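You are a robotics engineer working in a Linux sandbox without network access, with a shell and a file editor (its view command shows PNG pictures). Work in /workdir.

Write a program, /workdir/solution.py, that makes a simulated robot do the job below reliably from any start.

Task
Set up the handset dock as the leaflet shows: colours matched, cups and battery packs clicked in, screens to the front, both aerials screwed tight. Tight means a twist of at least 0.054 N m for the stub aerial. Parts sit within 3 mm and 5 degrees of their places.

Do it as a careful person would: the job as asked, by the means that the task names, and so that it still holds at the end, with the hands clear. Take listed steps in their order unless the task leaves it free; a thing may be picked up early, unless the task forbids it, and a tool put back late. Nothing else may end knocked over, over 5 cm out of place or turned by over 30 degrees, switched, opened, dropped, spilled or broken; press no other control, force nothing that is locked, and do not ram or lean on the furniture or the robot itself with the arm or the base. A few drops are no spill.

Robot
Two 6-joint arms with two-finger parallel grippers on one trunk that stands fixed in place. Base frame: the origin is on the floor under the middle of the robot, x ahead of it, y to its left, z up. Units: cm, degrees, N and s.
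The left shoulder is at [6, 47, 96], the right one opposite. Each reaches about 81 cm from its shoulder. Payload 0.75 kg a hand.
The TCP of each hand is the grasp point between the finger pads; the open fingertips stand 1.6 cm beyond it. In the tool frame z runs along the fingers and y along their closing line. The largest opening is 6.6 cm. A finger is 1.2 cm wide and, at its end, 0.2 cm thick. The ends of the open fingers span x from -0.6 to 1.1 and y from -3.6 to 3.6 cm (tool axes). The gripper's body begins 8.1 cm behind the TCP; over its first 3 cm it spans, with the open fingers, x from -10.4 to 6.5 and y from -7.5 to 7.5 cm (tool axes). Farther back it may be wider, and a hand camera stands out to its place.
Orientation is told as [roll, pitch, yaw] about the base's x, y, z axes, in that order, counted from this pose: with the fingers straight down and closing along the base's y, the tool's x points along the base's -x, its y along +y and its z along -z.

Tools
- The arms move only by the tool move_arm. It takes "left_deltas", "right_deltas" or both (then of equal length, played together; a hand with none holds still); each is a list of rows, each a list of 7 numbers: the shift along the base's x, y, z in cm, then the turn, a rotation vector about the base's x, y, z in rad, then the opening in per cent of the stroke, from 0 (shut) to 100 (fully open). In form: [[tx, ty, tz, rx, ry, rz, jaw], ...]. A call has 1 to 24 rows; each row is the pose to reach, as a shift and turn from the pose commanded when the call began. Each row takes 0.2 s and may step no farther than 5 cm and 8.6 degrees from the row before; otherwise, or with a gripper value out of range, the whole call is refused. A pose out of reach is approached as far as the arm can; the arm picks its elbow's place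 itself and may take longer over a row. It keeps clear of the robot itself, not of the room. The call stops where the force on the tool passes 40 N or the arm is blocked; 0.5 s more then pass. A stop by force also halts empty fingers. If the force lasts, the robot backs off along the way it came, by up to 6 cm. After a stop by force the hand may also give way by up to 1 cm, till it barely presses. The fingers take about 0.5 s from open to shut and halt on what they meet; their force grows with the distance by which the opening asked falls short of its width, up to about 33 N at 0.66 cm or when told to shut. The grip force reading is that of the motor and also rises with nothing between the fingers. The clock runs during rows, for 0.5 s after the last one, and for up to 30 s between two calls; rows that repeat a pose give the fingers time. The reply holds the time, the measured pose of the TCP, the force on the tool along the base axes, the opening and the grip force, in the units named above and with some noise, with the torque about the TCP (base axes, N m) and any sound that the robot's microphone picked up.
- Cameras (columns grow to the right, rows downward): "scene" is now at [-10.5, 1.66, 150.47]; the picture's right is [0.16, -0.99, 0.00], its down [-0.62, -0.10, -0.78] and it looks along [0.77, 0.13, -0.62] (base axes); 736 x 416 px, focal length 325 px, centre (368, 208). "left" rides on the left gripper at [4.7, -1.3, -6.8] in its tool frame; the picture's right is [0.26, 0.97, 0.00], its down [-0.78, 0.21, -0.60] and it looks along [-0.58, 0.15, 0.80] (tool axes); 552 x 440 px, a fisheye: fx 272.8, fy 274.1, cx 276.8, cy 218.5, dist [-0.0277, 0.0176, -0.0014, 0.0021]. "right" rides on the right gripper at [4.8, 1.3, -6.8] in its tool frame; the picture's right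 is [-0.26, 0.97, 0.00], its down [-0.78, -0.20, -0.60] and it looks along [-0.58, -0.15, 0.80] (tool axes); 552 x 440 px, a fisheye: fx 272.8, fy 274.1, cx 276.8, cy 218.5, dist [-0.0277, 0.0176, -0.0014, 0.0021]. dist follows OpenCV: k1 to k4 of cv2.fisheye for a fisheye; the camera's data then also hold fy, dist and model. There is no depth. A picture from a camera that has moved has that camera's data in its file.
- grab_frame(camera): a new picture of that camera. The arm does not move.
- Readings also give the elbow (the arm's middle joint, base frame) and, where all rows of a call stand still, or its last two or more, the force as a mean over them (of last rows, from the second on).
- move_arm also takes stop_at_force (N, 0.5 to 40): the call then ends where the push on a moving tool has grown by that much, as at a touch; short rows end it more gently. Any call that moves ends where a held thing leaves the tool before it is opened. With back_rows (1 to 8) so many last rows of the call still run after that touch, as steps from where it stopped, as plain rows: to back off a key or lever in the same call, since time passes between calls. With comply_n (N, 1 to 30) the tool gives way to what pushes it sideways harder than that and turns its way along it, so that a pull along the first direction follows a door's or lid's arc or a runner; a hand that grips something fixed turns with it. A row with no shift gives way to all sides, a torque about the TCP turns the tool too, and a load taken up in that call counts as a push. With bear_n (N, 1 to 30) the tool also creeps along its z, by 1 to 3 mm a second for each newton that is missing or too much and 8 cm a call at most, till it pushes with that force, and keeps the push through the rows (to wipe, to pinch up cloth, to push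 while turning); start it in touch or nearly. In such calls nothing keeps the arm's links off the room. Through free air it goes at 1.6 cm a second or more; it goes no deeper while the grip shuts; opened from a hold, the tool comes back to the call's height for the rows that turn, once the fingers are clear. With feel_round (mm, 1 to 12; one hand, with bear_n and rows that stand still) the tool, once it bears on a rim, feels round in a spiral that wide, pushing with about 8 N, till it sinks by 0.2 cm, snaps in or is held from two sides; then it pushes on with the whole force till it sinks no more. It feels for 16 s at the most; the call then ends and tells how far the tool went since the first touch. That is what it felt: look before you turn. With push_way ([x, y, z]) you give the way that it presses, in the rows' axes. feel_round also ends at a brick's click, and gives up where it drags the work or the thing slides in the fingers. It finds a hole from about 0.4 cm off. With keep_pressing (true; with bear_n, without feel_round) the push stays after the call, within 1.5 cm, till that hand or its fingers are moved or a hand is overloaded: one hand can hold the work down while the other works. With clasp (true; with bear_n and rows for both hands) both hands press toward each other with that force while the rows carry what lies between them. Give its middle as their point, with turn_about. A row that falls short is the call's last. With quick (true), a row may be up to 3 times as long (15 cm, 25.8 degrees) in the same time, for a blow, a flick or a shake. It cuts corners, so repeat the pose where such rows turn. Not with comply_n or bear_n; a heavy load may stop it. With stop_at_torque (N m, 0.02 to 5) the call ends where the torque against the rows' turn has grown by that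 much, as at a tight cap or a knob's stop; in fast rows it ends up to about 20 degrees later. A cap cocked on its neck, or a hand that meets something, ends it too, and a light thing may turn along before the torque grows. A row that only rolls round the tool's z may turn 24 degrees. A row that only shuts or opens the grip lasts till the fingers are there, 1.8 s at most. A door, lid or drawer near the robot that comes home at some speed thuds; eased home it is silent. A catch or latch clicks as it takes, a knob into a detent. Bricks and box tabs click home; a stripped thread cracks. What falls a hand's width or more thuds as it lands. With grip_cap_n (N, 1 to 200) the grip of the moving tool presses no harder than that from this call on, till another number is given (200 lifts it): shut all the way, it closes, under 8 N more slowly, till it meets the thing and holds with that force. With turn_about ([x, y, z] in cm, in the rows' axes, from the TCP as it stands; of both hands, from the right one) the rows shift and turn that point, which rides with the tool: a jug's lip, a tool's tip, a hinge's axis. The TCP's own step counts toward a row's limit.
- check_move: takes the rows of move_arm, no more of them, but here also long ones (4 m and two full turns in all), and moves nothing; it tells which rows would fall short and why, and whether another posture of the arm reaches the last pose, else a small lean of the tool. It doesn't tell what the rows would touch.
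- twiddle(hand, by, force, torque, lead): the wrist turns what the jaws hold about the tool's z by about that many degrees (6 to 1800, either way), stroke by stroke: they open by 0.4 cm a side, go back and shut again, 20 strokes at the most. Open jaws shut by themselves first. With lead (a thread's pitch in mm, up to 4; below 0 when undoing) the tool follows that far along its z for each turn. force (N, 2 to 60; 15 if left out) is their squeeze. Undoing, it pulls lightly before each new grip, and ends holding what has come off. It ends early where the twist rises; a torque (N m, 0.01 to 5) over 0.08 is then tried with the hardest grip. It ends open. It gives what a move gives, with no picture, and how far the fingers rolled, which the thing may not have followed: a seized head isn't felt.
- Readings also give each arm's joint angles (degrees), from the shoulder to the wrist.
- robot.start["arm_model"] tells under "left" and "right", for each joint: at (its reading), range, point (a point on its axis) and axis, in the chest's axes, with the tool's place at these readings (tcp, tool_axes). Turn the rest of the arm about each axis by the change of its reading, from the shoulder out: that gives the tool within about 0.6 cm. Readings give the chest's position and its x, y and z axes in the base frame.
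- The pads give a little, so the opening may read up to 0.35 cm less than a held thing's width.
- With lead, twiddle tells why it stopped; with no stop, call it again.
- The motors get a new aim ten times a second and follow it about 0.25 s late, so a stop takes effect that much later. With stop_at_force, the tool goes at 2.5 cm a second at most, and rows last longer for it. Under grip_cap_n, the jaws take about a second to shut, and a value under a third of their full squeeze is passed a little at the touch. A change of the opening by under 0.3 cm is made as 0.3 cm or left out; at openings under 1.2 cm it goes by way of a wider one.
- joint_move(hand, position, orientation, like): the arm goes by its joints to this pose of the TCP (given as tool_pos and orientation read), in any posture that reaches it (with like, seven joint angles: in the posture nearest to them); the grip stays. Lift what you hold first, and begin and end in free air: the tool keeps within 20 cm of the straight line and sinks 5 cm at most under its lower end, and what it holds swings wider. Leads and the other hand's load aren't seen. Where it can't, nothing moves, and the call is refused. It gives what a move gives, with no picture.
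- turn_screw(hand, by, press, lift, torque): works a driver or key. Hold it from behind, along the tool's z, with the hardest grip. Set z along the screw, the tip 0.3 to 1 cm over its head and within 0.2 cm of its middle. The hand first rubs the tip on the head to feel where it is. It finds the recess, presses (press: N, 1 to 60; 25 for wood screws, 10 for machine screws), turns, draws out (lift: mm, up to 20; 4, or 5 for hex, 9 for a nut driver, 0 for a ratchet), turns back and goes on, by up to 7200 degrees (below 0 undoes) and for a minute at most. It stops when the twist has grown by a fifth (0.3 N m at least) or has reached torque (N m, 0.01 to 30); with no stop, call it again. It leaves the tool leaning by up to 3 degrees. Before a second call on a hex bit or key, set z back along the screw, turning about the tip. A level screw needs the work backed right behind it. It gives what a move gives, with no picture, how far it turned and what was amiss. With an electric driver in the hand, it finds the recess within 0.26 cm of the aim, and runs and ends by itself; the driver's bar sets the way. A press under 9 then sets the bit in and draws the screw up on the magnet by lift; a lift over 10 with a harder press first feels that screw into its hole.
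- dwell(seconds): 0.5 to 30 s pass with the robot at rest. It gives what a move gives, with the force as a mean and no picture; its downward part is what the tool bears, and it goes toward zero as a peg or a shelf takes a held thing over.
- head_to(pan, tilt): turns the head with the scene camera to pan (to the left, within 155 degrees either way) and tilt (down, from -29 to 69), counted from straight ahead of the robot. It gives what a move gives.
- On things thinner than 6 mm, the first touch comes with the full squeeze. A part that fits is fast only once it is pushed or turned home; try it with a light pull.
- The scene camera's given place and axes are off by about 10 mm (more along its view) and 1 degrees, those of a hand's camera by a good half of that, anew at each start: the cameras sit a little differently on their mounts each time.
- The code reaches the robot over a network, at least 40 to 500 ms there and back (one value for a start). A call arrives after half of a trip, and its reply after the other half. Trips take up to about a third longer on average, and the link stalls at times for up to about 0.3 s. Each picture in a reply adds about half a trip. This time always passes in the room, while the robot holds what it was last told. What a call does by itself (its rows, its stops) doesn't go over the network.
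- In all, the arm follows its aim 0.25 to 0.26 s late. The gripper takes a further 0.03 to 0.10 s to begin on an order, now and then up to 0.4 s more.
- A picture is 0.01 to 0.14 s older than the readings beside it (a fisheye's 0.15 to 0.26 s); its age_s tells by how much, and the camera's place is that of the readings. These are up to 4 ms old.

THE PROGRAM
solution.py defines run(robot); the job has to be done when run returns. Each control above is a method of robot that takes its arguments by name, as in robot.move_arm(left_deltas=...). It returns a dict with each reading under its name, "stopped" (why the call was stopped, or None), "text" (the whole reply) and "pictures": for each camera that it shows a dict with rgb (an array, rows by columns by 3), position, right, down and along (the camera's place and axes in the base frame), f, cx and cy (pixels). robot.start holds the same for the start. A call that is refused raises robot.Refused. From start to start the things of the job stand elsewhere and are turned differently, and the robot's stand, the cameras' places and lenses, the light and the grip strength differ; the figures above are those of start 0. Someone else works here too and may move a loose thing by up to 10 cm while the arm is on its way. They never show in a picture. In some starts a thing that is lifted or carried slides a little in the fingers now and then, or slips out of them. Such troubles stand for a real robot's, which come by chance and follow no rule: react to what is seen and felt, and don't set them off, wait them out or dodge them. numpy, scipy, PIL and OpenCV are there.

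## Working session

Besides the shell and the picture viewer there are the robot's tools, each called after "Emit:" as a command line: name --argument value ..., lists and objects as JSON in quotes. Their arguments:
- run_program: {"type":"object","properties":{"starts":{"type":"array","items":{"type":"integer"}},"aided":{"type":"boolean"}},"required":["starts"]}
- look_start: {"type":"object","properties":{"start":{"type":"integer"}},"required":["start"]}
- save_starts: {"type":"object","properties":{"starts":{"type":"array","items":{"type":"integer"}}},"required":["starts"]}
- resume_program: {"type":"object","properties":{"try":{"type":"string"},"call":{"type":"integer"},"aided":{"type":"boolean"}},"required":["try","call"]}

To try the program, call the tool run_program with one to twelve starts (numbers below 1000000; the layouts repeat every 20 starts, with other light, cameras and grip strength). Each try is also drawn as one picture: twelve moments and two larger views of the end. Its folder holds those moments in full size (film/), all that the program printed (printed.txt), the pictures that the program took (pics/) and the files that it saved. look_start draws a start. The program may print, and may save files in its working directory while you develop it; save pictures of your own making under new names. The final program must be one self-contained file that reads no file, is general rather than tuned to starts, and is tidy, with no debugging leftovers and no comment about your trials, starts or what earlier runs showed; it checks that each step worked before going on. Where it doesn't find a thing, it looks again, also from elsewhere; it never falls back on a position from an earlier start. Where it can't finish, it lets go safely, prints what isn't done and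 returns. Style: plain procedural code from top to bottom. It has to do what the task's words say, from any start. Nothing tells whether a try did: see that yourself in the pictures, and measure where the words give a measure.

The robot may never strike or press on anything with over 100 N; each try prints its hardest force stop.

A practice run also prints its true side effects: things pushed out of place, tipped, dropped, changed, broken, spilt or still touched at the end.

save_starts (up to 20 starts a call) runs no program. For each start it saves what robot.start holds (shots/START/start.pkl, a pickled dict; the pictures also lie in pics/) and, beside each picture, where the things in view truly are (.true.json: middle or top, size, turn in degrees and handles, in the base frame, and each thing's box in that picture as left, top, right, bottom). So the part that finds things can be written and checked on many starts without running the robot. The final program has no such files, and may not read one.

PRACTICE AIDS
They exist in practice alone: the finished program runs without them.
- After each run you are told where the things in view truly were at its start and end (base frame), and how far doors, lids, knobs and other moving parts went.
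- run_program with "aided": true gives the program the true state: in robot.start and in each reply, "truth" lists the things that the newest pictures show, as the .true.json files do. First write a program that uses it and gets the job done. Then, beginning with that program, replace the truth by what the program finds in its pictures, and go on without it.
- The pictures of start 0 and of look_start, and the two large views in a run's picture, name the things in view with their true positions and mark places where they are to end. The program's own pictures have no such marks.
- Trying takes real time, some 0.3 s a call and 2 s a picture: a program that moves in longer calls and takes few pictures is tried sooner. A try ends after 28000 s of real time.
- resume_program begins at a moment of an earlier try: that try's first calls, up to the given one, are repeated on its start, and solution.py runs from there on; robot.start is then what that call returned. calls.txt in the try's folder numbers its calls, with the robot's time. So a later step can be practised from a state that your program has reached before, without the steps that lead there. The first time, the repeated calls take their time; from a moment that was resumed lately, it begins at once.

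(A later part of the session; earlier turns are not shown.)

View /tmp/v.png

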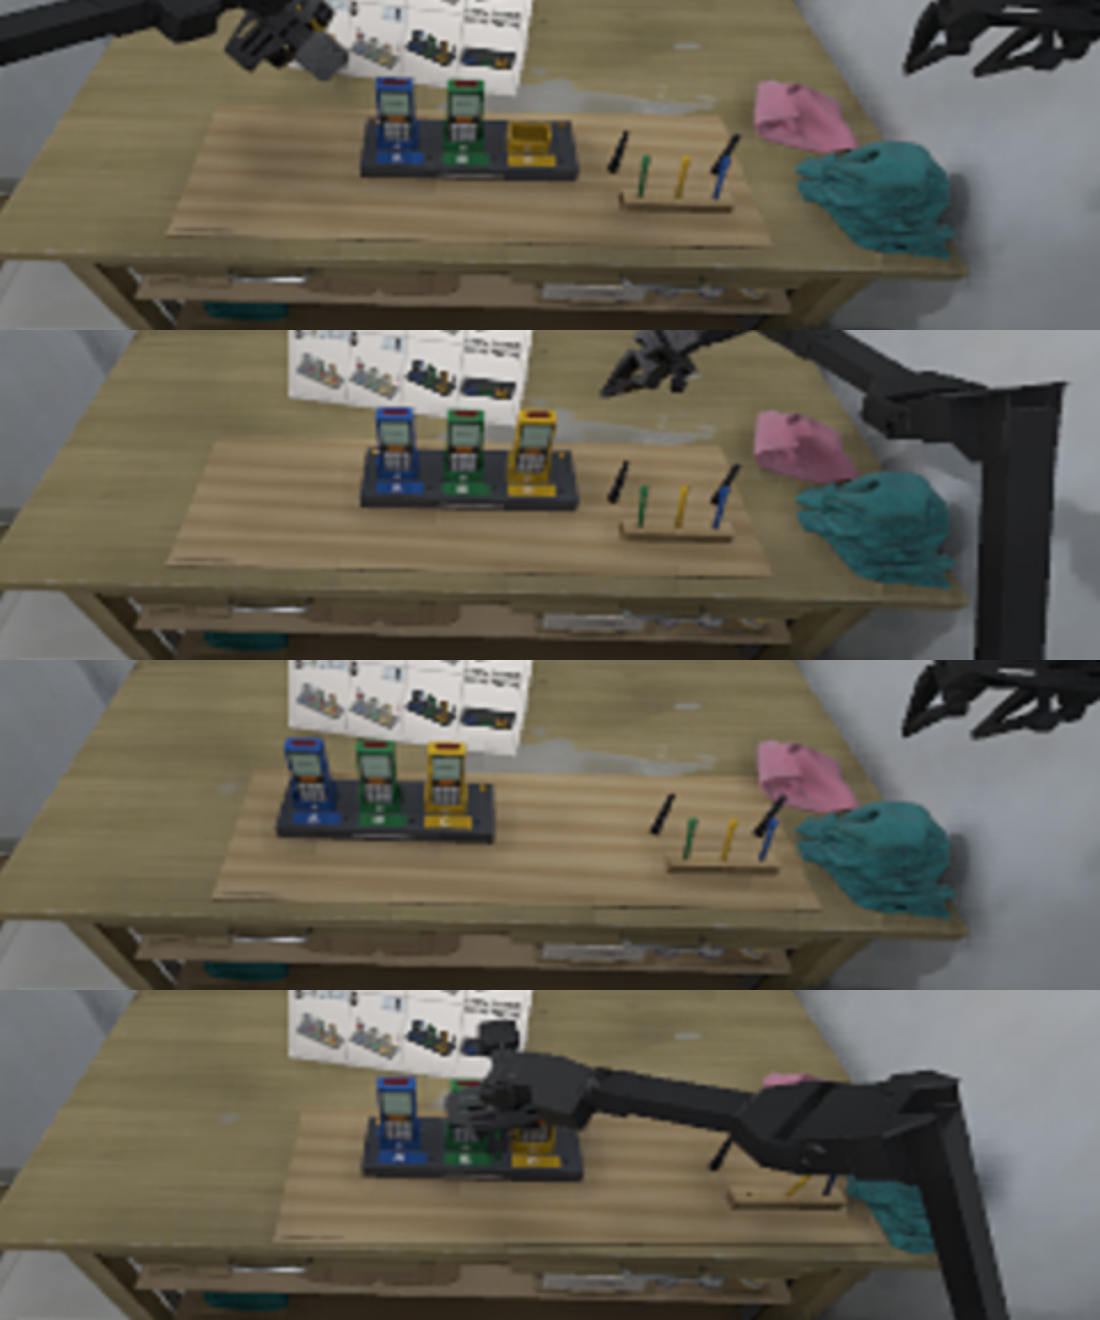

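```bash
cd /workdir; for s in 120 123 126 131 134 149; do echo == $s; grep -E "LEAN|INPLACE|STYLI" runs/034_start$s/log.txt | sed -e 's/ cpu[0-9]*//; s/  */ /g; s/array//g; s/np.float64//g' | awk '/LEAN/{sub(/\[\(\[.*\]\)\]/,"")} {print}' | cut -c1-170 | grep -v STYLI | head -40; grep STYLI runs/034_start$s/log.txt | tail -1 | cut -c1-200; grep twist runs/034_start$s/printed.txt; done; python3 dev/twist.py 034 2>&1 | tail -30
```

```text
== 120
[731 1168s] LEAN green [ 0.27 -1.45] 1.36  {'g': 2}
[768 1220s] LEAN yellow [3.38 3.92] 5.28  {'g': 1, 'y': 5}
[768 1220s] INPLACE yellow stylus right -0.78 [0.01 0. 8.98] [-0.64 -0.64 -0.42 -0.71 0.71 -0.01 0.3 0.29 -0.91]
[788 1251s] LEAN yellow [-0.15 0.58] 0.71  {'g': 2, 'y': 0}
[826 1313s] LEAN blue [3.96 1.88] 4.5  {'g': 2, 'y': 0, 'b': 4}
[826 1313s] INPLACE blue stylus left -0.77 [-0.01 0. 8.98] [ 0.9 0.02 0.44 0.01 -1. 0.04 0.44 -0.03 -0.9 ]
[853 1355s] LEAN blue [-1.02 0.13] 1.02  {'g': 2, 'y': 0, 'b': 1}
[1353 2212s] LEAN yellow [-0.01 0.02] 0.33  {'g': 6, 'y': 0, 'b': 0}
[1358 2223s] LEAN green [ 3.94 -4.59] 5.98  {'g': 6, 'y': 0, 'b': 0}
[1358 2223s] INPLACE green stylus right -0.76 [0.01 0. 8.99] [-0.76 0.06 -0.65 0.02 1. 0.08 0.66 0.05 -0.75]
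[1380 2251s] LEAN green [ 1.12 -0.47] 1.32  {'g': 1, 'y': 0, 'b': 0}
[1386 2266s] LEAN blue [-0.32 0.06] 0.36  {'g': 1, 'y': 0, 'b': 0}
[1377 2248s cpu122]    STYLI {'g': 1, 'y': 0, 'b': 0}
The left aerial took a twist of about 0.10 N m.
The right aerial took a twist of about 0.16 N m.
== 123
[529 1037s] LEAN green [ 4.39 -1.05] 4.51  {'g': 4}
[529 1037s] INPLACE green stylus right -0.78 [-0.01 0. 8.98] [ 0.9 -0.01 0.43 0. -1. -0.02 0.43 0.02 -0.9 ]
[553 1085s] LEAN green [-1.14 0.32] 1.18  {'g': 0}
[594 1160s] LEAN yellow [ 4.08 -1.41] 4.31  {'g': 0, 'y': 4}
[594 1160s] INPLACE yellow stylus right -0.8 [0. 0. 8.98] [-0.7 -0.71 0.03 -0.71 0.7 0.07 -0.07 0.02 -1. ]
[613 1196s] LEAN yellow [-0.55 -1.58] 1.7  {'g': 0, 'y': 2}
[649 1270s] LEAN blue [ 4.05 -0.78] 4.1  {'g': 0, 'y': 2, 'b': 4}
[649 1270s] INPLACE blue stylus left -0.78 [-0.01 0. 8.98] [ 0.9 -0. 0.44 0. -1. -0.01 0.44 0.01 -0.9 ]
[676 1320s] LEAN blue [-1.14 0.57] 1.32  {'g': 0, 'y': 1, 'b': 1}
[951 1956s] LEAN yellow [-0.98 -4.12] 4.36  {'g': 0, 'y': 4, 'b': 0}
[951 1956s] INPLACE yellow stylus right -0.8 [0. 0. 8.98] [-0.24 -0.97 -0.08 -0.97 0.24 0. 0.02 0.07 -1. ]
[973 1997s] LEAN yellow [-1. -1.38] 1.82  {'g': 0, 'y': 2, 'b': 0}
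[977 2008s] LEAN green [ 0.02 -0.39] 0.52  {'g': 0, 'y': 2, 'b': 0}
[983 2024s] LEAN blue [0.16 0. ] 0.18  {'g': 0, 'y': 2, 'b': 0}
[970 1990s cpu86]    STYLI {'g': 0, 'y': 2, 'b': 0}
The left aerial took a twist of about 0.11 N m.
The right aerial took a twist of about 0.06 N m.
== 126
[537 988s] LEAN green [0.06 0.12] 0.18  {'g': 0}
[579 1055s] LEAN yellow [ 4. -0.39] 4.05  {'g': 0, 'y': 4}
[579 1055s] INPLACE yellow stylus right -0.8 [0. 0. 8.98] [-0.71 -0.71 0.05 -0.7 0.71 0.05 -0.07 0.01 -1. ]
[604 1094s] LEAN yellow [-3.76 -4.13] 5.54  {'g': 0, 'y': 6}
[604 1094s] INPLACE yellow stylus right -0.8 [0. 0. 8.98] [-0.26 -0.96 -0.09 -0.96 0.27 -0.04 0.07 0.07 -1. ]
[628 1136s] LEAN yellow [-0.09 -0.07] 0.06  {'g': 0, 'y': 0}
[673 1216s] LEAN blue [ 3.91 -0.32] 3.96  {'g': 0, 'y': 0, 'b': 4}
[673 1216s] INPLACE blue stylus left -0.78 [-0.01 0. 8.98] [ 0.9 0. 0.44 0. -1. -0. 0.44 0.01 -0.9 ]
[699 1264s] LEAN blue [-1.13 -0. ] 1.1  {'g': 0, 'y': 0, 'b': 1}
[1015 1930s] LEAN yellow [ 0.09 -0.09] 0.22  {'g': 0, 'y': 0, 'b': 0}
[1020 1945s] LEAN green [ 0.11 -0.08] 0.24  {'g': 0, 'y': 0, 'b': 0}
[1027 1969s] LEAN blue [ 0.38 -0.15] 0.41  {'g': 0, 'y': 0, 'b': 0}
[726 1321s cpu66]    STYLI {'g': 0, 'y': 0, 'b': 0}
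The left aerial took a twist of about 0.15 N m.
The right aerial took a twist of about 0.09 N m.
== 131
[931 1722s] LEAN green [0.93 0.34] 1.01  {'g': 1}
[925 1711s cpu78]    STYLI {'g': 1}
== 134
[821 1445s] LEAN green [-1.6 0.69] 1.8  {'g': 1}
[855 1496s] LEAN yellow [ 3.72 -3.8 ] 5.24  {'g': 1, 'y': 6}
[855 1496s] INPLACE yellow stylus right -0.8 [0. 0. 8.98] [-0.5 -0.87 -0.02 -0.86 0.5 0.09 -0.06 0.06 -1. ]
[880 1532s] LEAN yellow [-3.32 -3.93] 5.1  {'g': 0, 'y': 5}
[880 1532s] INPLACE yellow stylus right -0.8 [0. 0. 8.98] [-0.5 -0.86 -0.09 -0.87 0.5 -0.02 0.06 0.07 -1. ]
[903 1566s] LEAN yellow [ 0. -0.09] 0.02  {'g': 0, 'y': 0}
[953 1644s] LEAN blue [3.48 1.48] 3.81  {'g': 0, 'y': 0, 'b': 4}
[953 1644s] INPLACE blue stylus right -0.76 [0.01 0. 8.99] [ 0.72 0.21 0.66 0.27 -0.96 0.01 0.64 0.17 -0.75]
[979 1692s] LEAN blue [-0.62 0.47] 0.89  {'g': 0, 'y': 0, 'b': 1}
[1405 2460s] LEAN yellow [ 4.04 -0.15] 4.02  {'g': 0, 'y': 4, 'b': 0}
[1405 2460s] INPLACE yellow stylus right -0.8 [0.01 0. 8.98] [-0.93 -0.32 -0.19 -0.33 0.94 0.02 0.18 0.08 -0.98]
[1427 2489s] LEAN yellow [ 4.43 -0.26] 4.41  {'g': 0, 'y': 4, 'b': 0}
[1427 2489s] INPLACE yellow stylus right -0.8 [0.01 0. 8.98] [-0.93 -0.32 -0.19 -0.33 0.94 0.02 0.17 0.08 -0.98]
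[1451 2526s] LEAN yellow [ 4.34 -0.03] 4.32  {'g': 0, 'y': 4, 'b': 0}
[1451 2526s] INPLACE yellow stylus right -0.8 [0.01 0. 8.98] [-0.93 -0.32 -0.19 -0.33 0.94 0.02 0.17 0.08 -0.98]
[1475 2568s] LEAN yellow [4.26 0.45] 4.28  {'g': 0, 'y': 4, 'b': 0}
[1482 2589s] LEAN green [-0.3 0.14] 0.44  {'g': 0, 'y': 4, 'b': 0}
[1487 2599s] LEAN blue [-0.42 0.15] 0.55  {'g': 0, 'y': 4, 'b': 0}
[1332 2324s cpu112]    STYLI {'g': 0, 'y': 4, 'b': 0}
The left aerial took a twist of about 0.20 N m.
The right aerial took a twist of about 0.14 N m.
== 149
[812 1318s] LEAN green [2.51 0.8 ] 2.69  {'g': 2}
[812 1318s] INPLACE green stylus right -0.76 [-0.01 0. 8.99] [ 0.74 0.04 0.68 0.04 -1. 0.02 0.67 0.02 -0.74]
[839 1357s] LEAN green [ 0.18 -0.11] 0.22  {'g': 0}
[877 1410s] LEAN yellow [ 3.97 -0.35] 4.04  {'g': 0, 'y': 4}
[877 1410s] INPLACE yellow stylus right -0.78 [-0.01 0. 8.98] [ 0.9 0.04 0.44 0.04 -1. -0. 0.44 0.02 -0.9 ]
[903 1457s] LEAN yellow [0.48 0.17] 0.62  {'g': 0, 'y': 1}
[944 1525s] LEAN blue [3.93 4.2 ] 5.92  {'g': 0, 'y': 0, 'b': 6}
[944 1525s] INPLACE blue stylus left -0.78 [-0.01 0. 8.98] [ 0.9 0.08 0.44 0.05 -1. 0.08 0.44 -0.05 -0.9 ]
[967 1560s] LEAN blue [ 2.28 -1.04] 2.51  {'g': 0, 'y': 0, 'b': 3}
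[967 1560s] INPLACE blue stylus left -0.78 [-0.01 0. 8.98] [ 0.87 -0.18 0.46 -0.2 -0.98 -0. 0.45 -0.09 -0.89]
[990 1596s] LEAN blue [-0.02 -0.12] 0.04  {'g': 0, 'y': 0, 'b': 0}
[1494 2449s] LEAN yellow [ 0.17 -0.05] 0.29  {'g': 0, 'y': 0, 'b': 0}
[1499 2462s] LEAN green [ 0.16 -0.17] 0.22  {'g': 0, 'y': 0, 'b': 0}
[1505 2476s] LEAN blue [0.15 0.03] 0.36  {'g': 0, 'y': 0, 'b': 0}
[986 1587s cpu80]    STYLI {'g': 0, 'y': 0, 'b': 0}
The left aerial took a twist of about 0.11 N m.
The right aerial took a twist of about 0.12 N m.
034_start120 tilt 68 grip 27 free 0.21 +-0.01 rise [0.1  0.07 0.13] stops 0000
034_start120 tilt 48 grip 28 free 0.12 +-0.01 rise [0.18 0.13 0.15] stops 000
034_start123 tilt 15 grip 31 free 0.10 +-0.02 rise [0.14 0.1  0.11] stops 000
034_start123 tilt 13 grip 31 free 0.11 +-0.03 rise [0.05 0.08 0.06 0.09] stops 0000
034_start126 tilt 32 grip 26 free 0.18 +-0.02 rise [0.17 0.14 0.12] stops 0000
034_start126 tilt 14 grip 26 free 0.08 +-0.02 rise [0.09 0.09 0.09] stops 000
034_start134 tilt 50 grip 26 free 0.16 +-0.03 rise [0.25 0.17 0.22] stops 0000
034_start134 tilt 30 grip 26 free 0.12 +-0.02 rise [0.15 0.16 0.16] stops 000
034_start149 tilt 48 grip 27 free 0.20 +-0.03 rise [0.03 0.09 0.03 0.18] stops 00000
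034_start149 tilt 46 grip 28 free 0.13 +-0.02 rise [0.09 0.18 0.14] stops 0000
```

```bash
cd /workdir; cat src/d_motion.py
```

```text
# ---------------------------------------------------------------- room to move

# Space off the board that is left to the leaflet, to whatever lies at the sides, to the robot's stand and to the wall.
KEEP_OUT = [(shift(41, 5, 0), np.array([19, 35, 30])), (shift(18, 67, 0), np.array([42, 20, 5])),
            (shift(18, -67, 0), np.array([42, 20, 7])), (shift(-47, 0, 0), np.array([23, 80, 10])),
            (shift(0, -88, 0), np.array([100, 20, 100]))]


def fill(low, high, radius):
    """Spheres (x, y, z, radius) that fill a box."""
    low, high = np.add(low, radius), np.subtract(high, radius)
    counts = np.ceil(np.maximum(high - low, 0) / (1.5 * radius) - 0.01).astype(int) + 1
    centres = grid(*[np.linspace(a, b, n) if n > 1 else [(a + b) / 2] for a, b, n in zip(low, high, counts)])
    return np.c_[centres, np.full(len(centres), radius)]


def spheres_of(thing, largest):
    return fill(thing["middle"] - thing["half"], thing["middle"] + thing["half"], min(thing["half"].min(), largest))


def hand_spheres():
    """Spheres in tool axes; the last column tells to which side each goes when the fingers open."""
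    finger = []
    for z in (1.4, 0.9, 0.3, -0.4, -1.2, -2.2, -3.4, -4.8, -6.6):
        half, inner, outer = (np.interp(-z, -FINGER[:, 0], FINGER[:, k]) for k in (1, 2, 3))
        finger.append(fill([PAD[0] - half, inner, z], [PAD[0] + half, outer, z], (outer - inner) / 2))
    finger = np.vstack(finger)
    body = np.vstack([fill([-2.4, -7.7, -11.1], [2.8, 7.7, -8.0], 1.55),
                      fill([-10.6, -2.4, -13], [-5.6, 2.4, -8.4], 1.4),
                      fill([3.6, -2.2, -9.4], [6.7, 2.2, -6.3], 1.2), fill([-6, -2, -14], [4, 2, -10], 2),
                      fill([-3.2, -3.2, -23], [3.2, 3.2, -10], 3.2)])
    return np.vstack([np.c_[spheres, np.full(len(spheres), side)]
                      for spheres, side in ((finger, 1), (finger * [1, -1, 1, 1], -1), (body, 0))])


HAND_SPHERES = hand_spheres()
HAND_SLOP = 0.1 * norm(HAND_SPHERES[:, :3] - 1.5 * Z)     # farther from the fingertips, more room is wanted


def other_hand(hand):
    return HANDS[hand == "left"]


def load_of(hand):
    return [thing for thing in parts() if rides_on(thing, hand)]


def hand_at(poses, gaps):
    """The centres of the hand's spheres at these tool poses and openings."""
    return apply(poses, HAND_SPHERES[:, :3] + np.multiply.outer(np.multiply.outer(gaps, HAND_SPHERES[:, 4] / 2), Y))


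def arm_spheres(hand, joints, gap):
    """Centres and radii of spheres over hand and forearm, for each row of joint angles."""
    base = ARM[hand]["base"]
    elbow, wrist, pose = links(joints + ARM[hand]["offset"])
    forearm = apply(base, wrist[:, None] + np.linspace(0.1, 1, 7)[:, None] * (elbow - wrist)[:, None])
    return np.concatenate([hand_at(base @ pose, gap), forearm], 1), np.r_[HAND_SPHERES[:, 3], [3.5] * 7]


def blocks_of(things):
    """The things as boxes: the pose of the middle and half the size."""
    blocks = []
    for thing in things:
        pose = where(thing)
        if thing["name"] == "dock":
            blocks.append((pose @ shift(0, 0, DOCK_TOP / 2), thing["half"] * [1, 1, 0] + DOCK_TOP / 2 * Z))
            blocks += [(pose @ shift(x, y, DOCK_TOP), np.array([0.5, 0.5, STUD_HEIGHT])) for x, y in STUDS.values()]
        else:
            blocks.append((pose @ shift(*thing["middle"]), thing["half"]))
    return blocks


def room(centres, radii, wanted, blocks):
    """For each row of spheres, the smallest gap to the blocks as a share of the gap wanted; 1 at most."""
    least = np.ones(len(centres))
    lowest, highest = (centres - (radii + wanted)[:, None]).min(1), (centres + (radii + wanted)[:, None]).max(1)
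    for pose, half in blocks:
        reach = np.abs(pose[:3, :3]) @ half
        near = np.flatnonzero(((lowest < pose[:3, 3] + reach) & (highest > pose[:3, 3] - reach)).all(1) & (least > -1))
        outside = np.abs((centres[near] - pose[:3, 3]) @ pose[:3, :3]) - half
        gaps = norm(np.maximum(outside, 0)) + np.minimum(outside.max(2), 0) - radii
        least[near] = np.minimum(least[near], (gaps / wanted).min(1))
    return least


def hand_room(poses, gaps, things, keep_out=()):
    """The room that the hand has among the things when it works at these poses."""
    centres, body = hand_at(poses, gaps), HAND_SPHERES[:, 4] == 0
    return np.minimum(room(centres, HAND_SPHERES[:, 3], 0.3 + HAND_SLOP, blocks_of(things)),
                      room(centres[:, body], HAND_SPHERES[body, 3], HAND_SLOP[body], keep_out))


def thing_room(thing, poses, wanted):
    """The room that the thing has in these poses among the other things."""
    spheres = spheres_of(thing, 1.3)
    others = [other for other in placed()
              if other["kind"] != "ground" and other is not thing and not rides_on(other, thing["name"])]
    return room(apply(poses, spheres[:, :3]), spheres[:, 3], np.full(len(spheres), wanted), blocks_of(others))


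def travel_room(hand, joints, gap):
    """The room that the arm and its load have when they pass through these joint angles."""
    load, other = load_of(hand), other_hand(hand)
    centres, radii = arm_spheres(hand, joints, gap)
    wanted = 4 + np.r_[HAND_SLOP, [2] * 7]
    for thing in load:
        spheres = spheres_of(thing, 0.9)
        carried = apply(tool(hand, joints) @ inv(tool(hand)) @ where(thing), spheres[:, :3])
        centres = np.concatenate([centres, carried], 1)
        radii, wanted = np.r_[radii, spheres[:, 3]], np.r_[wanted, [4.5] * len(spheres)]
    blocks = blocks_of(thing for thing in placed() if not rides_on(thing, hand)) + KEEP_OUT
    if not all(is_placed(thing) for thing in parts()):
        blocks.append((shift(0, 0, 0), np.array([40, 70, 13])))
    others, sizes = arm_spheres(other, sensed(other)[None], opening(other))
    blocks += [(shift(*point), np.full(3, size + 1)) for point, size in zip(others[0, ::2], sizes[::2]) if size > 1]
    return room(centres, radii, wanted, blocks)


# ---------------------------------------------------------------- moving

def call(tool_name, **arguments):
    """Tells whether the robot took the call and went through with it."""
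    try:
        reply = getattr(LINK["robot"], tool_name)(**arguments)
    except LINK["robot"].Refused as refusal:
        print("Refused:", refusal)
        return False
    LINK["reading"] = reply
    sounds = [line for line in reply["text"].splitlines() if "heard" in line]
    LINK["clicks"] += any("snap" in sound or "click" in sound for sound in sounds)
    LINK["pops"] += any("pop" in sound for sound in sounds)
    dev_call(tool_name, arguments, reply)  # DEV
    return not reply["stopped"] and "out of reach" not in reply["text"]


def dense(path, step=3.5):
    """The path of joint angles with enough points put between for the tool to make only small steps."""
    points = [path[:1]]
    for start, end in zip(path, path[1:]):
        poses = links(np.linspace(start, end, 9))[2]
        length = norm(np.diff(poses[:, :3, 3], axis=0)).max() / step
        swing = Rotation.from_matrix((poses[1:] @ inv(poses[:-1]))[:, :3, :3]).magnitude().max() / 0.125
        points.append(np.linspace(start, end, 2 + int(8 * max(length, swing)))[1:])
    return np.vstack(points)


def send(hand, path, rest=0, **options):
    """Commands the joints along the path. Tells whether the robot went through with it."""
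    arm = ARM[hand]
    path = np.array([arm["aim"], *path] + [path[-1]] * rest)
    path[1:, 2], path[1:, 4] = np.maximum(path[1:, 2], np.radians(23)), np.maximum(path[1:, 4], np.radians(10))
    path = dense(path)[1:]
    for piece in np.array_split(path, (len(path) + 23) // 24):
        start = links(arm["aim"])[2]
        rows = [[*between(start, pose).tolist(), 100 * arm["jaw"] / WIDEST] for pose in links(piece)[2]]
        if not call("move_arm", **{hand + "_deltas": rows}, **options):
            arm["aim"], arm["astray"] = aim_for(hand, sensed(hand)), True
            return False
        arm["aim"] = piece[-1]
    return True


def set_aim(hand, joints):
    """Goes to these joint angles by an absolute command, after which the robot's aim is known for sure."""
    pose = SHOULDER[hand] @ links(joints)[2]
    angles = Rotation.from_matrix(pose[:3, :3] @ STRAIGHT_DOWN).as_euler("xyz", degrees=True)
    like = np.insert(np.degrees(joints * JOINT_SIGNS[hand]), 2, 0)
    if call("joint_move", hand=hand, position=pose[:3, 3].tolist(), orientation=angles.tolist(), like=like.tolist()):
        ARM[hand].update(aim=joints, astray=False)


def grip(hand, width, **options):
    ARM[hand]["jaw"] = float(np.clip(width, 0, WIDEST))
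    return send(hand, [ARM[hand]["aim"]], 1, **options)


def route(hand, goal, gap):
    """The least risky way to the goal on which the arm first rises by its shoulder and at last sinks by it."""
    start, shoulder = sensed(hand), np.eye(6)[1]
    rises = grid(*[[0, 0.1, 0.22, 0.36, 0.55]] * 2)
    best = np.inf, None
    for first, second in rises[np.argsort(rises.sum(1))]:
        path = np.array([start, start - first * shoulder, goal - second * shoulder, goal])
        if best[0] > 0.1 * (first + second):
            risk = (np.exp(6 - 6 * travel_room(hand, dense(path, 1.8), gap)) - 1).sum() / 400
            best = min(best, (risk + 0.1 * (first + second), path), key=lambda pair: pair[0])
    return best[1]


def aim_for(hand, joints):
    """The aim that makes the joints settle at these angles, but for their play."""
    heights = links(joints[..., None, :] + 1e-5 * np.eye(7, 6))[2][..., 2, 3]
    return joints + SAG * (heights[..., :6] - heights[..., 6:]) / 1e-5 + ARM[hand]["bias"]


def learn_bias(hand, start, least):
    """Learns how far off their aim the joints settle; those that came over the least angle have used up their play."""
    arm, here = ARM[hand], sensed(hand)
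    lag = arm["aim"] - aim_for(hand, here)
    play = np.where(np.abs(here - start) > least, PLAY * np.sign(here - start), np.clip(lag, -PLAY, PLAY))
    arm["bias"] = arm["bias"] + 0.25 * np.clip(lag - play, -0.012, 0.012)


def travel(hand, goal, jaw=None):
    """Goes through free air to these joint angles. Tells whether it got there."""
    arm = ARM[hand]
    if not np.isfinite(goal).all():
        return False
    if arm["astray"]:
        arm["bias"] = np.zeros(6)
        set_aim(hand, aim_for(hand, sensed(hand)) - 0.02 * np.eye(6)[1])
    arm.update(base=arm["stand"], jaw=arm["jaw"] if jaw is None else jaw)
    way = route(hand, goal, max(arm["jaw"], opening(hand)))
    path, trailing, origin = [], np.zeros(6), way[0]
    for start, end, step in zip(way, way[1:], (2, 3.5, 2)):
        if norm(end - start) > 0:
            moving = np.abs(end - start) > CLOSE_ENOUGH
            trailing, origin = np.where(moving, PLAY * np.sign(end - start), trailing), np.where(moving, start, origin)
            path += list(aim_for(hand, dense(np.array([start, end, end]), step)[1:]) + trailing)
    went = send(hand, path or [arm["aim"]], 1)
    if went:
        learn_bias(hand, origin, 0.03)
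    return went


def park(hand):
    if np.abs(sensed(hand) - PARKED).max() > 0.1:
        travel(hand, PARKED)


def give_for(hand, force, point):
    """How far beyond their place the joints must be aimed for the tool to push with this force at this point."""
    joints = sensed(hand)
    poses = tool(hand, np.vstack([joints, joints + 1e-5 * np.eye(6)]))
    places = apply(poses, apply(inv(poses[0]), point)) / 100
    return (places[1:] - places[0]) / 1e-5 @ force / STIFFNESS


def nudge(hand, target, push=None, point=None, step=1.0, rest=1):
    """One straight move to the target that allows for the play in the joints; in touch, with a push (N) at a point."""
    start, here = sensed(hand), tool(hand)
    way = between(here, target)
    count = 1 + int(max(norm(way[:3]) / step, norm(way[3:]) / (0.08 * step)))
    path = joints_for(hand, moved(here, np.outer(np.arange(1, count + 1) / count, way), here[:3, 3]))
    path = path[path[:, 2] > min(np.radians(25), start[2])] - start
    if not len(path):
        return False
    give = 0 if push is None else give_for(hand, np.asarray(push, float), target[:3, 3] if point is None else point)
    side = np.sign(path[-1] + give) * (np.abs(path[-1] + give) > CLOSE_ENOUGH)
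    went = send(hand, aim_for(hand, start + path) + give + PLAY * side, rest)
    if went and push is None:
        learn_bias(hand, start, 1.5 * CLOSE_ENOUGH)
    return went


def sweep(hand, poses, push=np.zeros(3), **options):
    """Takes the tool through these close poses, the first being about where it is, with a push (N) at the pads."""
    joints = joints_for(hand, poses[1:])
    if not np.isfinite(joints).all():
        return False
    trailing = [np.clip(ARM[hand]["aim"] - aim_for(hand, sensed(hand)), -PLAY, PLAY)]
    for step in np.diff([sensed(hand), *joints], axis=0):
        trailing.append(np.clip(trailing[-1] + 4 * step, -PLAY, PLAY))
    return send(hand, aim_for(hand, joints) + trailing[1:] + give_for(hand, push, apply(tool(hand), PAD)), **options)


def settle(hand, target, within, tries, point=PAD, upright=0.5):
    """Nudges till a point of the tool is within so many cm of its target; errors in height count by `upright`."""
    for attempt in range(tries + 1):
        error = between(tool(hand), target, point)
        if norm(error[:3] * [1, 1, upright]) < within and norm(error[3:]) < 0.008 + 0.05 * within:
            return True
        if attempt == tries or not nudge(hand, target):
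            return False


def descend(hand, target, within):
    """Comes straight down on the target from above it. Tells whether nothing was in the way."""
    height = tool(hand)[2, 3] - target[2, 3]
    settle(hand, lifted(target, height), 2 * within, 3, upright=0.2)
    for stop in np.linspace(height, 0.3, 2 + int(abs(height) / 2.2))[1:]:
        if not nudge(hand, lifted(target, stop)):
            return False
        if tool(hand)[2, 3] - target[2, 3] > stop + 0.9:
            bias = ARM[hand]["bias"]
            nudge(hand, lifted(target, stop))
            if tool(hand)[2, 3] - target[2, 3] > stop + 0.9:
                ARM[hand]["bias"] = bias
                return False
        settle(hand, lifted(target, stop), 2.5 * within, 2, upright=0)
    return True


def rise(hand, height):
    """Goes straight up, or as far as the arm reaches."""
    target = lifted(tool(hand), height)
    nudge(hand, lifted(tool(hand), min(height, 1.5)), step=0.5)
    return nudge(hand, target, step=1.5, rest=1)


# ---------------------------------------------------------------- looking about

def viewpoints(hand, point, nearest, farthest, count=900):
    """Joint angles that give the hand's camera a clear view of the point, their costs and the camera's places."""
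    lean = np.c_[RANDOM.normal(0, 0.5, (count, 2)), np.zeros(count)]
    axes = rot(lean) @ turn(Z, RANDOM.uniform(0, 360, count))[:, :3, :3] @ STRAIGHT_DOWN
    eye, distance = ARM[hand]["mount"][:3, 3], RANDOM.uniform(nearest, farthest, count)
    poses = frame(axes, point) @ frame(place=-eye - np.outer(distance, unit(np.array([-0.33, -0.04 * eye[1], 1]))))
    joints, eyes = joints_for(hand, poses), apply(poses, eye)
    cost = strain(joints)
    keep = np.flatnonzero(np.isfinite(cost) & (eyes[:, 2] - point[2] > 0.3 * distance))
    keep = keep[travel_room(hand, joints[keep], WIDEST) >= 0.8]
    scene = [(thing, pose) for thing, pose in present_scene()
             if (np.abs(apply(inv(pose), point) - thing["middle"]) > thing["half"] + 0.3).any()]
    keep = keep[cast(scene, point, unit(eyes[keep] - point))["depth"] > distance[keep]]
    return joints[keep], cost[keep], eyes[keep]


def look_at(point, hands, distances, unlike, steep=1):
    """A picture of the point by whichever of the hands can best take it, from another side than these pictures."""
    choices = []
    for hand in hands:
        joints, cost, eyes = viewpoints(hand, point, *distances)
        cost = cost + 0.25 * np.abs(joints - sensed(hand)).max(1)
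        cost += 0.04 * norm(eyes - point) - steep * unit(eyes - point)[:, 2]
        for picture in unlike:
            cost += 4 * np.maximum(unit(eyes - point) @ unit(picture["pose"][:3, 3] - point) - 0.5, 0)
        if len(cost):
            choices.append((cost.min(), hand, joints[cost.argmin()]))
    if not choices:
        return []
    _, hand, joints = min(choices, key=lambda choice: choice[0])
    park(other_hand(hand))
    travel(hand, joints, WIDEST)
    return [look(hand)]


def find_dock():
    """The dock's pose in the robot's base frame, or None."""
    tilts = [(0, 52), (0, 42), (20, 50), (-20, 50), (0, 62)]
    for pan, tilt in tilts:
        call("head_to", pan=pan, tilt=tilt)
        picture = grab("scene")

        def score(poses):
            return dock_likeness(picture, inv(picture["pose"]) @ poses)
        guesses = grid(np.arange(24, 76, 1.5), np.arange(-30, 31, 2.0), [70, 75, 80], [-24, -12, 0, 12, 24])
        poses = frame(place=guesses[:, :3]) @ turn(Z, guesses[:, 3])
        scores = np.concatenate([score(some) for some in np.array_split(poses, 10)])
        pose, merit = climb(score, poses[np.argsort(-scores)[:8]], [1, 1, 2, 0, 0, 0.08], np.zeros(3))
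        picture["pose"] = inv(pose) @ picture["pose"]
        camera = fit([picture], THINGS["dock"], FIXED, 2, leeway([2, 2, 3], [0.3, 0.3, 4]))[0]
        dev_note("dock", merit, pose[:3, 3], THINGS["dock"]["support"], (given_pose(picture) @ inv(camera))[:3, 3])  # DEV
        if merit > 0.6 and THINGS["dock"]["support"] > 0.4:
            return given_pose(picture) @ inv(camera)
    return None


def relocate_dock():
    """Looks at the dock from afar, in case it has been moved. Tells whether it was seen."""
    pictures = []
    for _ in range(4):
        pictures += look_at(centre(THINGS["dock"]), HANDS, (28, 36), pictures)
        if pictures and track(pictures[-1], THINGS["dock"], leeway([2, 2, 0.01], [0.05, 0.05, 5])):
            dev_note("DOCK", between(np.eye(4), where(THINGS["dock"])))  # DEV
            return True
    return False


def solve_arm(hand, shots, base):
    """Fits the arm's base, its joints' offsets and its camera's mount to where the camera was seen to be."""
    joints, cameras = (np.array(column) for column in zip(*shots))
    spread = np.r_[2, 2, 2, 0.015, 0.015, 0.04, 0.03, 0.03, 0.03, 0.06, 0.06, 0.06, 0.4, 0.4, 0.6, 0.007, 0.007, 0.007]

    def model(values):
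        values = values * spread
        return dict(base=moved(base, values[:6], np.zeros(3)), offset=values[6:12],
                    mount=MOUNT[hand] @ frame(rot(values[15:]), values[12:15]))

    def misfit(values):
        arm = model(values)
        error = arm["base"] @ links(joints + arm["offset"])[2] @ arm["mount"] @ inv(cameras)
        swings = Rotation.from_matrix(error[:, :3, :3]).as_rotvec()
        return np.r_[np.c_[error[:, :3, 3] / 0.06, swings / 0.004].ravel(), values]
    values = least_squares(misfit, np.zeros(18)).x
    values = least_squares(misfit, values, loss="soft_l1").x
    ARM[hand].update(model(values), stand=model(values)["base"])
    dev_note("arm", hand, len(shots), "rms", np.sqrt((misfit(values)[:-18].reshape(-1, 6) ** 2).mean(0)), values * spread)  # DEV
    return np.abs(misfit(values)[:-18]).reshape(-1, 6).max(1)


def calibrate(hand):
    """Views the dock from many postures. Returns the pictures, or None if the arm could not be pinned down."""
    dock, base, shots, pictures, tried = THINGS["dock"], ARM[hand]["base"], [], [], [PARKED]
    side = 1 if hand == "left" else -1
    for attempt in range(22):
        point = np.array([0, side * RANDOM.uniform(-3, 12), DOCK_TOP + 1.5])
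        joints, cost, eyes = viewpoints(hand, point, 22, 32)
        if not len(joints):
            continue
        novelty = norm((joints[:, None] - tried) * [3, 1.5, 1.5, 1, 1.5, 0.6]).min(1) * min(attempt / 2, 1)
        cost += 0.5 * np.abs(joints - sensed(hand)).max(1) - 2 * novelty - 3 * np.minimum(unit(eyes - point)[:, 2], 0.8)
        tried.append(joints[cost.argmin()])
        travel(hand, tried[-1], WIDEST)
        picture = look(hand)
        if len(shots) < 5:
            spread, wrist = np.array([1.5, 1.5, 1.5, 0.07, 0.07, 0.07]), apply(picture["pose"], -8 * Z)
            guesses = moved(picture["pose"], RANDOM.normal(size=(3000, 6)) * spread, wrist)
            picture["pose"], _ = climb(lambda poses: dock_likeness(picture, inv(poses)), guesses, spread / 2, 25 * Z, 7)
        camera = fit([picture], dock, FIXED, 10, leeway(2, 4))[0]
        dev_note("view", np.degrees(picture["joints"]), dock["support"], dock["shown"])  # DEV
        if dock["support"] > 0.55 and dock["shown"] > 200:
            shots.append((picture["joints"], camera))
            pictures.append(picture)
            misfits = solve_arm(hand, shots, base)
            if len(shots) > 5 and misfits.max() > 6:
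                del shots[misfits.argmax()], pictures[misfits.argmax()]
                misfits = solve_arm(hand, shots, base)
            if len(shots) >= 10 and misfits.max() <= 6:
                for picture, (_, camera) in zip(pictures, shots):
                    picture["pose"] = camera
                return pictures
    return None
```

```bash
cd /workdir; cat src/e_a_plan.py
```

```text
# ---------------------------------------------------------------- planning grasps

# For each kind: closing axis, width, the point between the pads, how far the fingertips reach past it, and a cost.
GRIPS = dict(
    handset=[(Y, 5.2, (0, 0, z), 0.7, 0.06 * abs(z - 6.5)) for z in (3, 5, 7, 9, 11)],
    cup=[(X, 3.8, (0, y, 2.2), 0.6, 0.3 * abs(y)) for y in (-1.5, 0, 1.5)] + [(X, 3.8, (0, 0, 2.1), 0.1, 0.7)]
    + [(Z, 4.2, (0, y, 2.1), 0.5, 0.7) for y in (-2.85, 2.85)] + [(Y, 6.2, (0, 0, 2.1), 0.6, 1.5)],
    pack=[(Y, 4.2, (1.55, 0, z), 0.65, 0.3 * abs(z)) for z in (-1.5, 0, 1.5)]
    + [(Y, 4.2, (1.15, 0, z), 0.15, 1.0) for z in (-1.5, 1.5)],
    stylus=[(Y, 0.98, (0, 0, 9.0), 0.7, 0.1), (Y, 0.74, (0, 0, 6.8), 0.7, 0.03),
            (Y, 0.74, (0, 0, 5), 0.7, 0), (Y, 0.74, (0, 0, 6), 0.1, 0.7)],
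    aerial=[(Y, 1.08, (0, 0, z), 0.7, 0.04 * abs(z - 6)) for z in (7.6, 6)] + [(Y, 1.08, (0, 0, 5.5), 0.2, 0.7)])

STROKE_JAW = 2.4


def grasps_of(thing):
    """Tool poses in the thing's axes, with the widths, the openings to come with, and the costs."""
    poses, widths, costs = [], [], []
    for closing, width, point, past, cost in GRIPS[thing["kind"]]:
        for side in (closing, -closing):
            along = np.roll(closing, 1)
            axes = turn(closing, np.arange(0, 360, 15)) @ frame(np.c_[np.cross(side, along), side, along])
            poses += list(shift(*point) @ axes @ shift(-PAD[0], 0, past - FINGER[0, 0]))
            widths, costs = widths + [width] * len(axes), costs + [cost] * len(axes)
    poses, widths = np.array(poses), np.array(widths)
    jaws = np.minimum(widths + 2.4, WIDEST)
    own = hand_room(where(thing) @ poses, jaws,
                    [other for other in placed() if other is thing or rides_on(other, thing["name"])])
    keep = own > 0.25
    return dict(pose=poses[keep], width=widths[keep], jaw=jaws[keep], cost=(costs + (1 - own) ** 2)[keep])


def spins_of(thing):
    """The turns that leave the thing looking the same."""
    return turn(Z, np.arange(0, 360, 15 if thing["is_rod"] else 360))


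def hover_height(thing, poses, tools):
    """How far above these tool poses the fingertips, and the thing in them, are clear of what they work on."""
    top = apply(poses, corners(thing))[..., 2].max(-1)
    return np.maximum(top - apply(tools, FINGER[0, 0] * Z)[..., 2] + 1.5, 4.5)


def rate(hand, thing, tools, jaws, heights, straightest=35):
    """What it costs the hand to work on the thing at these tool poses and come from so far above them."""
    cost = np.full(len(tools), np.inf)
    index = np.flatnonzero(tools[:, 2, 2] < 0.2)
    cost[index] = strain(joints_for(hand, tools[index]), straightest) + 0.15 * (1 + tools[index, 2, 2])
    index = np.flatnonzero(np.isfinite(cost))
    cost[index] += 0.3 * strain(joints_for(hand, lifted(tools[index], heights[index])), 26)
    index = np.flatnonzero(np.isfinite(cost))
    others = [other for other in placed() if other is not thing and not rides_on(other, thing["name"])]
    for some in np.array_split(index, 1 + len(index) // 3000):
        space = hand_room(tools[some], jaws[some], others, KEEP_OUT)
        cost[some] += np.where(space > 0.2, 2 * (1 - space) ** 2, np.inf)
    return cost


def rate_grasps(hand, thing, poses, grasps):
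    """For each pose of the thing and each grasp, the least cost, and the pose spun so as to have it."""
    spun = poses[:, None, None] @ spins_of(thing)[:, None]
    tools = spun @ grasps["pose"]
    shape = tools.shape[:3]
    cost = rate(hand, thing, tools.reshape(-1, 4, 4), np.broadcast_to(grasps["jaw"], shape).ravel(),
                hover_height(thing, spun, tools).ravel()).reshape(shape)
    return cost.min(1), spun[np.arange(len(poses))[:, None], cost.argmin(1), 0]


def free_arcs(hand, aerial, pose, grasps):
    """For each grasp, the widest arc (degrees) that the hand can turn the aerial: its anticlockwise end and width."""
    tools = pose @ turn(Z, np.arange(0, 360, 5))[:, None] @ grasps["pose"]
    count = tools.size // 16
    costs = rate(hand, aerial, tools.reshape(-1, 4, 4), np.full(count, STROKE_JAW), np.full(count, 4.5))
    free = costs.reshape(72, -1) < 1.6
    runs = np.zeros((144, free.shape[1]), int)
    for k, row in enumerate([*free, *free]):
        runs[k] = row * (runs[k - 1] + 1)
    return 5 * runs.argmax(0), 5 * np.clip(runs.max(0) - 1, 0, 24)


def view_cost(hand, grasps):
    """What it costs to aim a rod's end, which the hand's camera has to see past the fingertips."""
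    end, tips = (point - ARM[hand]["mount"][:3, 3] for point in (inv(grasps["pose"])[:, :3, 3], FINGER[0, 0] * Z))
    clear = np.degrees(np.arctan2(end[:, 0], end[:, 2]) - np.arctan2(tips[0], tips[2]))
    return np.where(clear < 9, 5, 0.012 * np.abs(clear - 22))


def free_stations(thing):
    """Poses in which the thing could be set down on the board for a new grasp, and their costs."""
    poses, costs = [], []
    for up, cost in RESTS[thing["kind"]]:
        if cost is not None:
            yaws = [0] if thing["is_rod"] and up is Z else np.arange(0, 360, 30)
            some = resting(thing, up, grid([-12.5, 0], np.arange(-36, 37, 6.0), yaws))
            keep = (ground_height(apply(some, corners(thing)) * 1.02) == 0).all(1) & (thing_room(thing, some, 2.2) >= 1)
            poses += list(some[keep])
            costs += [cost] * keep.sum()
    return np.array(poses).reshape(-1, 4, 4), np.array(costs)


def plan(thing, goal):
    """The first move on the cheapest way to bring the thing to the goal, setting it down for new grasps if need be.

    Returns the hand, the grasp, the poses to take it from and to, and whether that is the goal; or None.
    """
    grasps = grasps_of(thing)
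    poses, rest_costs = np.array([where(thing), goal]), np.zeros(2)
    for with_stations in (False, True):
        if with_stations:
            poses, rest_costs = (np.concatenate(pair) for pair in zip((poses, rest_costs), free_stations(thing)))
        costs, spun = (np.stack(column, 1)
                       for column in zip(*[rate_grasps(hand, thing, poses, grasps) for hand in HANDS]))
        costs = costs + grasps["cost"] / 2
        for pose in thing["failed"]:
            costs[:2] += 0.6 * (norm((grasps["pose"] - pose).reshape(-1, 16)) < 0.5)
        costs[1] = 1.5 * costs[1] + 0.8 * grasps["cost"] + 0.4 * (1 + (goal @ grasps["pose"])[:, 2, 2])
        for side, hand in enumerate(HANDS if thing["is_rod"] else ()):
            costs[1, side] += view_cost(hand, grasps)
            if thing["kind"] == "aerial":
                end, width = free_arcs(hand, thing, goal, grasps)
                costs[1, side] += 90 / (width + 1)
                spun[1, side] = goal @ turn(Z, end - 0.2 * width)
        to_go = np.full(len(poses), np.inf)
        to_go[1] = 0
        for _ in range(3 * with_stations):
            onward = (costs + to_go[:, None, None]).min(0)
            to_go[2:] = (costs[2:] + onward).min((1, 2)) + 1.5 + rest_costs[2:]
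        total = costs[0] + costs + (to_go + 0.01 * norm(poses[:, :3, 3] - poses[0, :3, 3]))[:, None, None]
        if total.min() < 2:
            break
    if not np.isfinite(total.min()):
        return None
    stop, side, k = np.unravel_index(total.argmin(), total.shape)
    grasp = {key: value[k] for key, value in grasps.items()}
    dev_note("plan", thing["name"], HANDS[side], "total", total.min(), "pick", costs[0, side, k], "place", costs[stop, side, k], "to", apply(poses[stop], thing["middle"]), poses[stop][2, :3], "grasp", apply(grasp["pose"], PAD), "dir", (spun[0, side, k] @ grasp["pose"])[:3, 2], (spun[stop, side, k] @ grasp["pose"])[:3, 2], np.degrees(joints_for(HANDS[side], spun[stop, side, k] @ grasp["pose"])).round())  # DEV
    return HANDS[side], grasp, spun[0, side, k], spun[stop, side, k], stop == 1


def fingertip_poses(leans):
    """Tool poses that have the fingertips at the origin and lean every way by these angles (degrees)."""
    lean, heading, spin = grid(leans, np.arange(0, 360, 30), np.arange(0, 360, 15)).T
    return turn(Z, heading) @ turn(Y, lean) @ turn(Z, spin) @ frame(STRAIGHT_DOWN) @ shift(*-FINGERTIP)


def plan_pinch(handset, most=6):
    """How to pinch the standing handset with its pack, at no more than this cost, or None.

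    Returns the hand, its poses (in the handset's axes) to come down in and to pinch in, and the height to come from.
    The pinch is nearly square, since a handset that is made to lean would lever its cup out of the dock.
    """
    rolls = np.arange(-60, 61, 2.5)
    pitch, y, z, roll, flip = grid(np.arange(-20, 21, 5), [-0.7, 0, 0.7], [0, 0.3, 0.6, 1.3], rolls, [-90, 90]).T
    poses = frame(place=np.c_[np.full(len(y), 0.5), y, BAY_MIDDLE + z]) @ turn(X, roll)
    poses = poses @ turn(Y, pitch) @ turn(Z, flip) @ frame(STRAIGHT_DOWN) @ shift(*-PAD)
    tools, jaws = where(handset) @ poses, np.full(len(poses), WIDEST)
    own, heights = hand_room(tools, jaws, [handset] + riders(handset)), hover_height(handset, where(handset), tools)
    to_enter = np.where(own > 0.25, 0.5 * (pitch / 20) ** 2 + 0.1 * np.hypot(y, z) + (1 - own) ** 2, np.inf)
    to_pinch = np.where((z < 1) & (np.abs(pitch) <= 5), (pitch / 4) ** 2 + 2 * y ** 2 + 4 * z ** 2, np.inf)
    to_enter, to_pinch = (np.reshape([cost + rate(hand, handset, tools, jaws, above, 31) for hand in HANDS],
                                     (2, -1, 2 * len(rolls)))
                          for cost, above in ((to_enter, heights), (to_pinch, 0 * heights)))
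    total = to_enter.min(1) + to_pinch.min(1)
    side, k = np.unravel_index(total.argmin(), total.shape)
    entry, last = (k + total.shape[1] * cost[side, :, k].argmin() for cost in (to_enter, to_pinch))
    dev_note("pinch", handset["name"], HANDS[side], total.min(), "entry", pitch[entry], y[entry], z[entry], "pinch", pitch[last], y[last], z[last], "roll", roll[k], np.degrees(joints_for(HANDS[side], np.array([lifted(tools[entry], heights[entry]), tools[entry], tools[last]]))[:, 2]).round())  # DEV
    return (HANDS[side], poses[entry], poses[last], heights[entry]) if total.min() <= most else None
```

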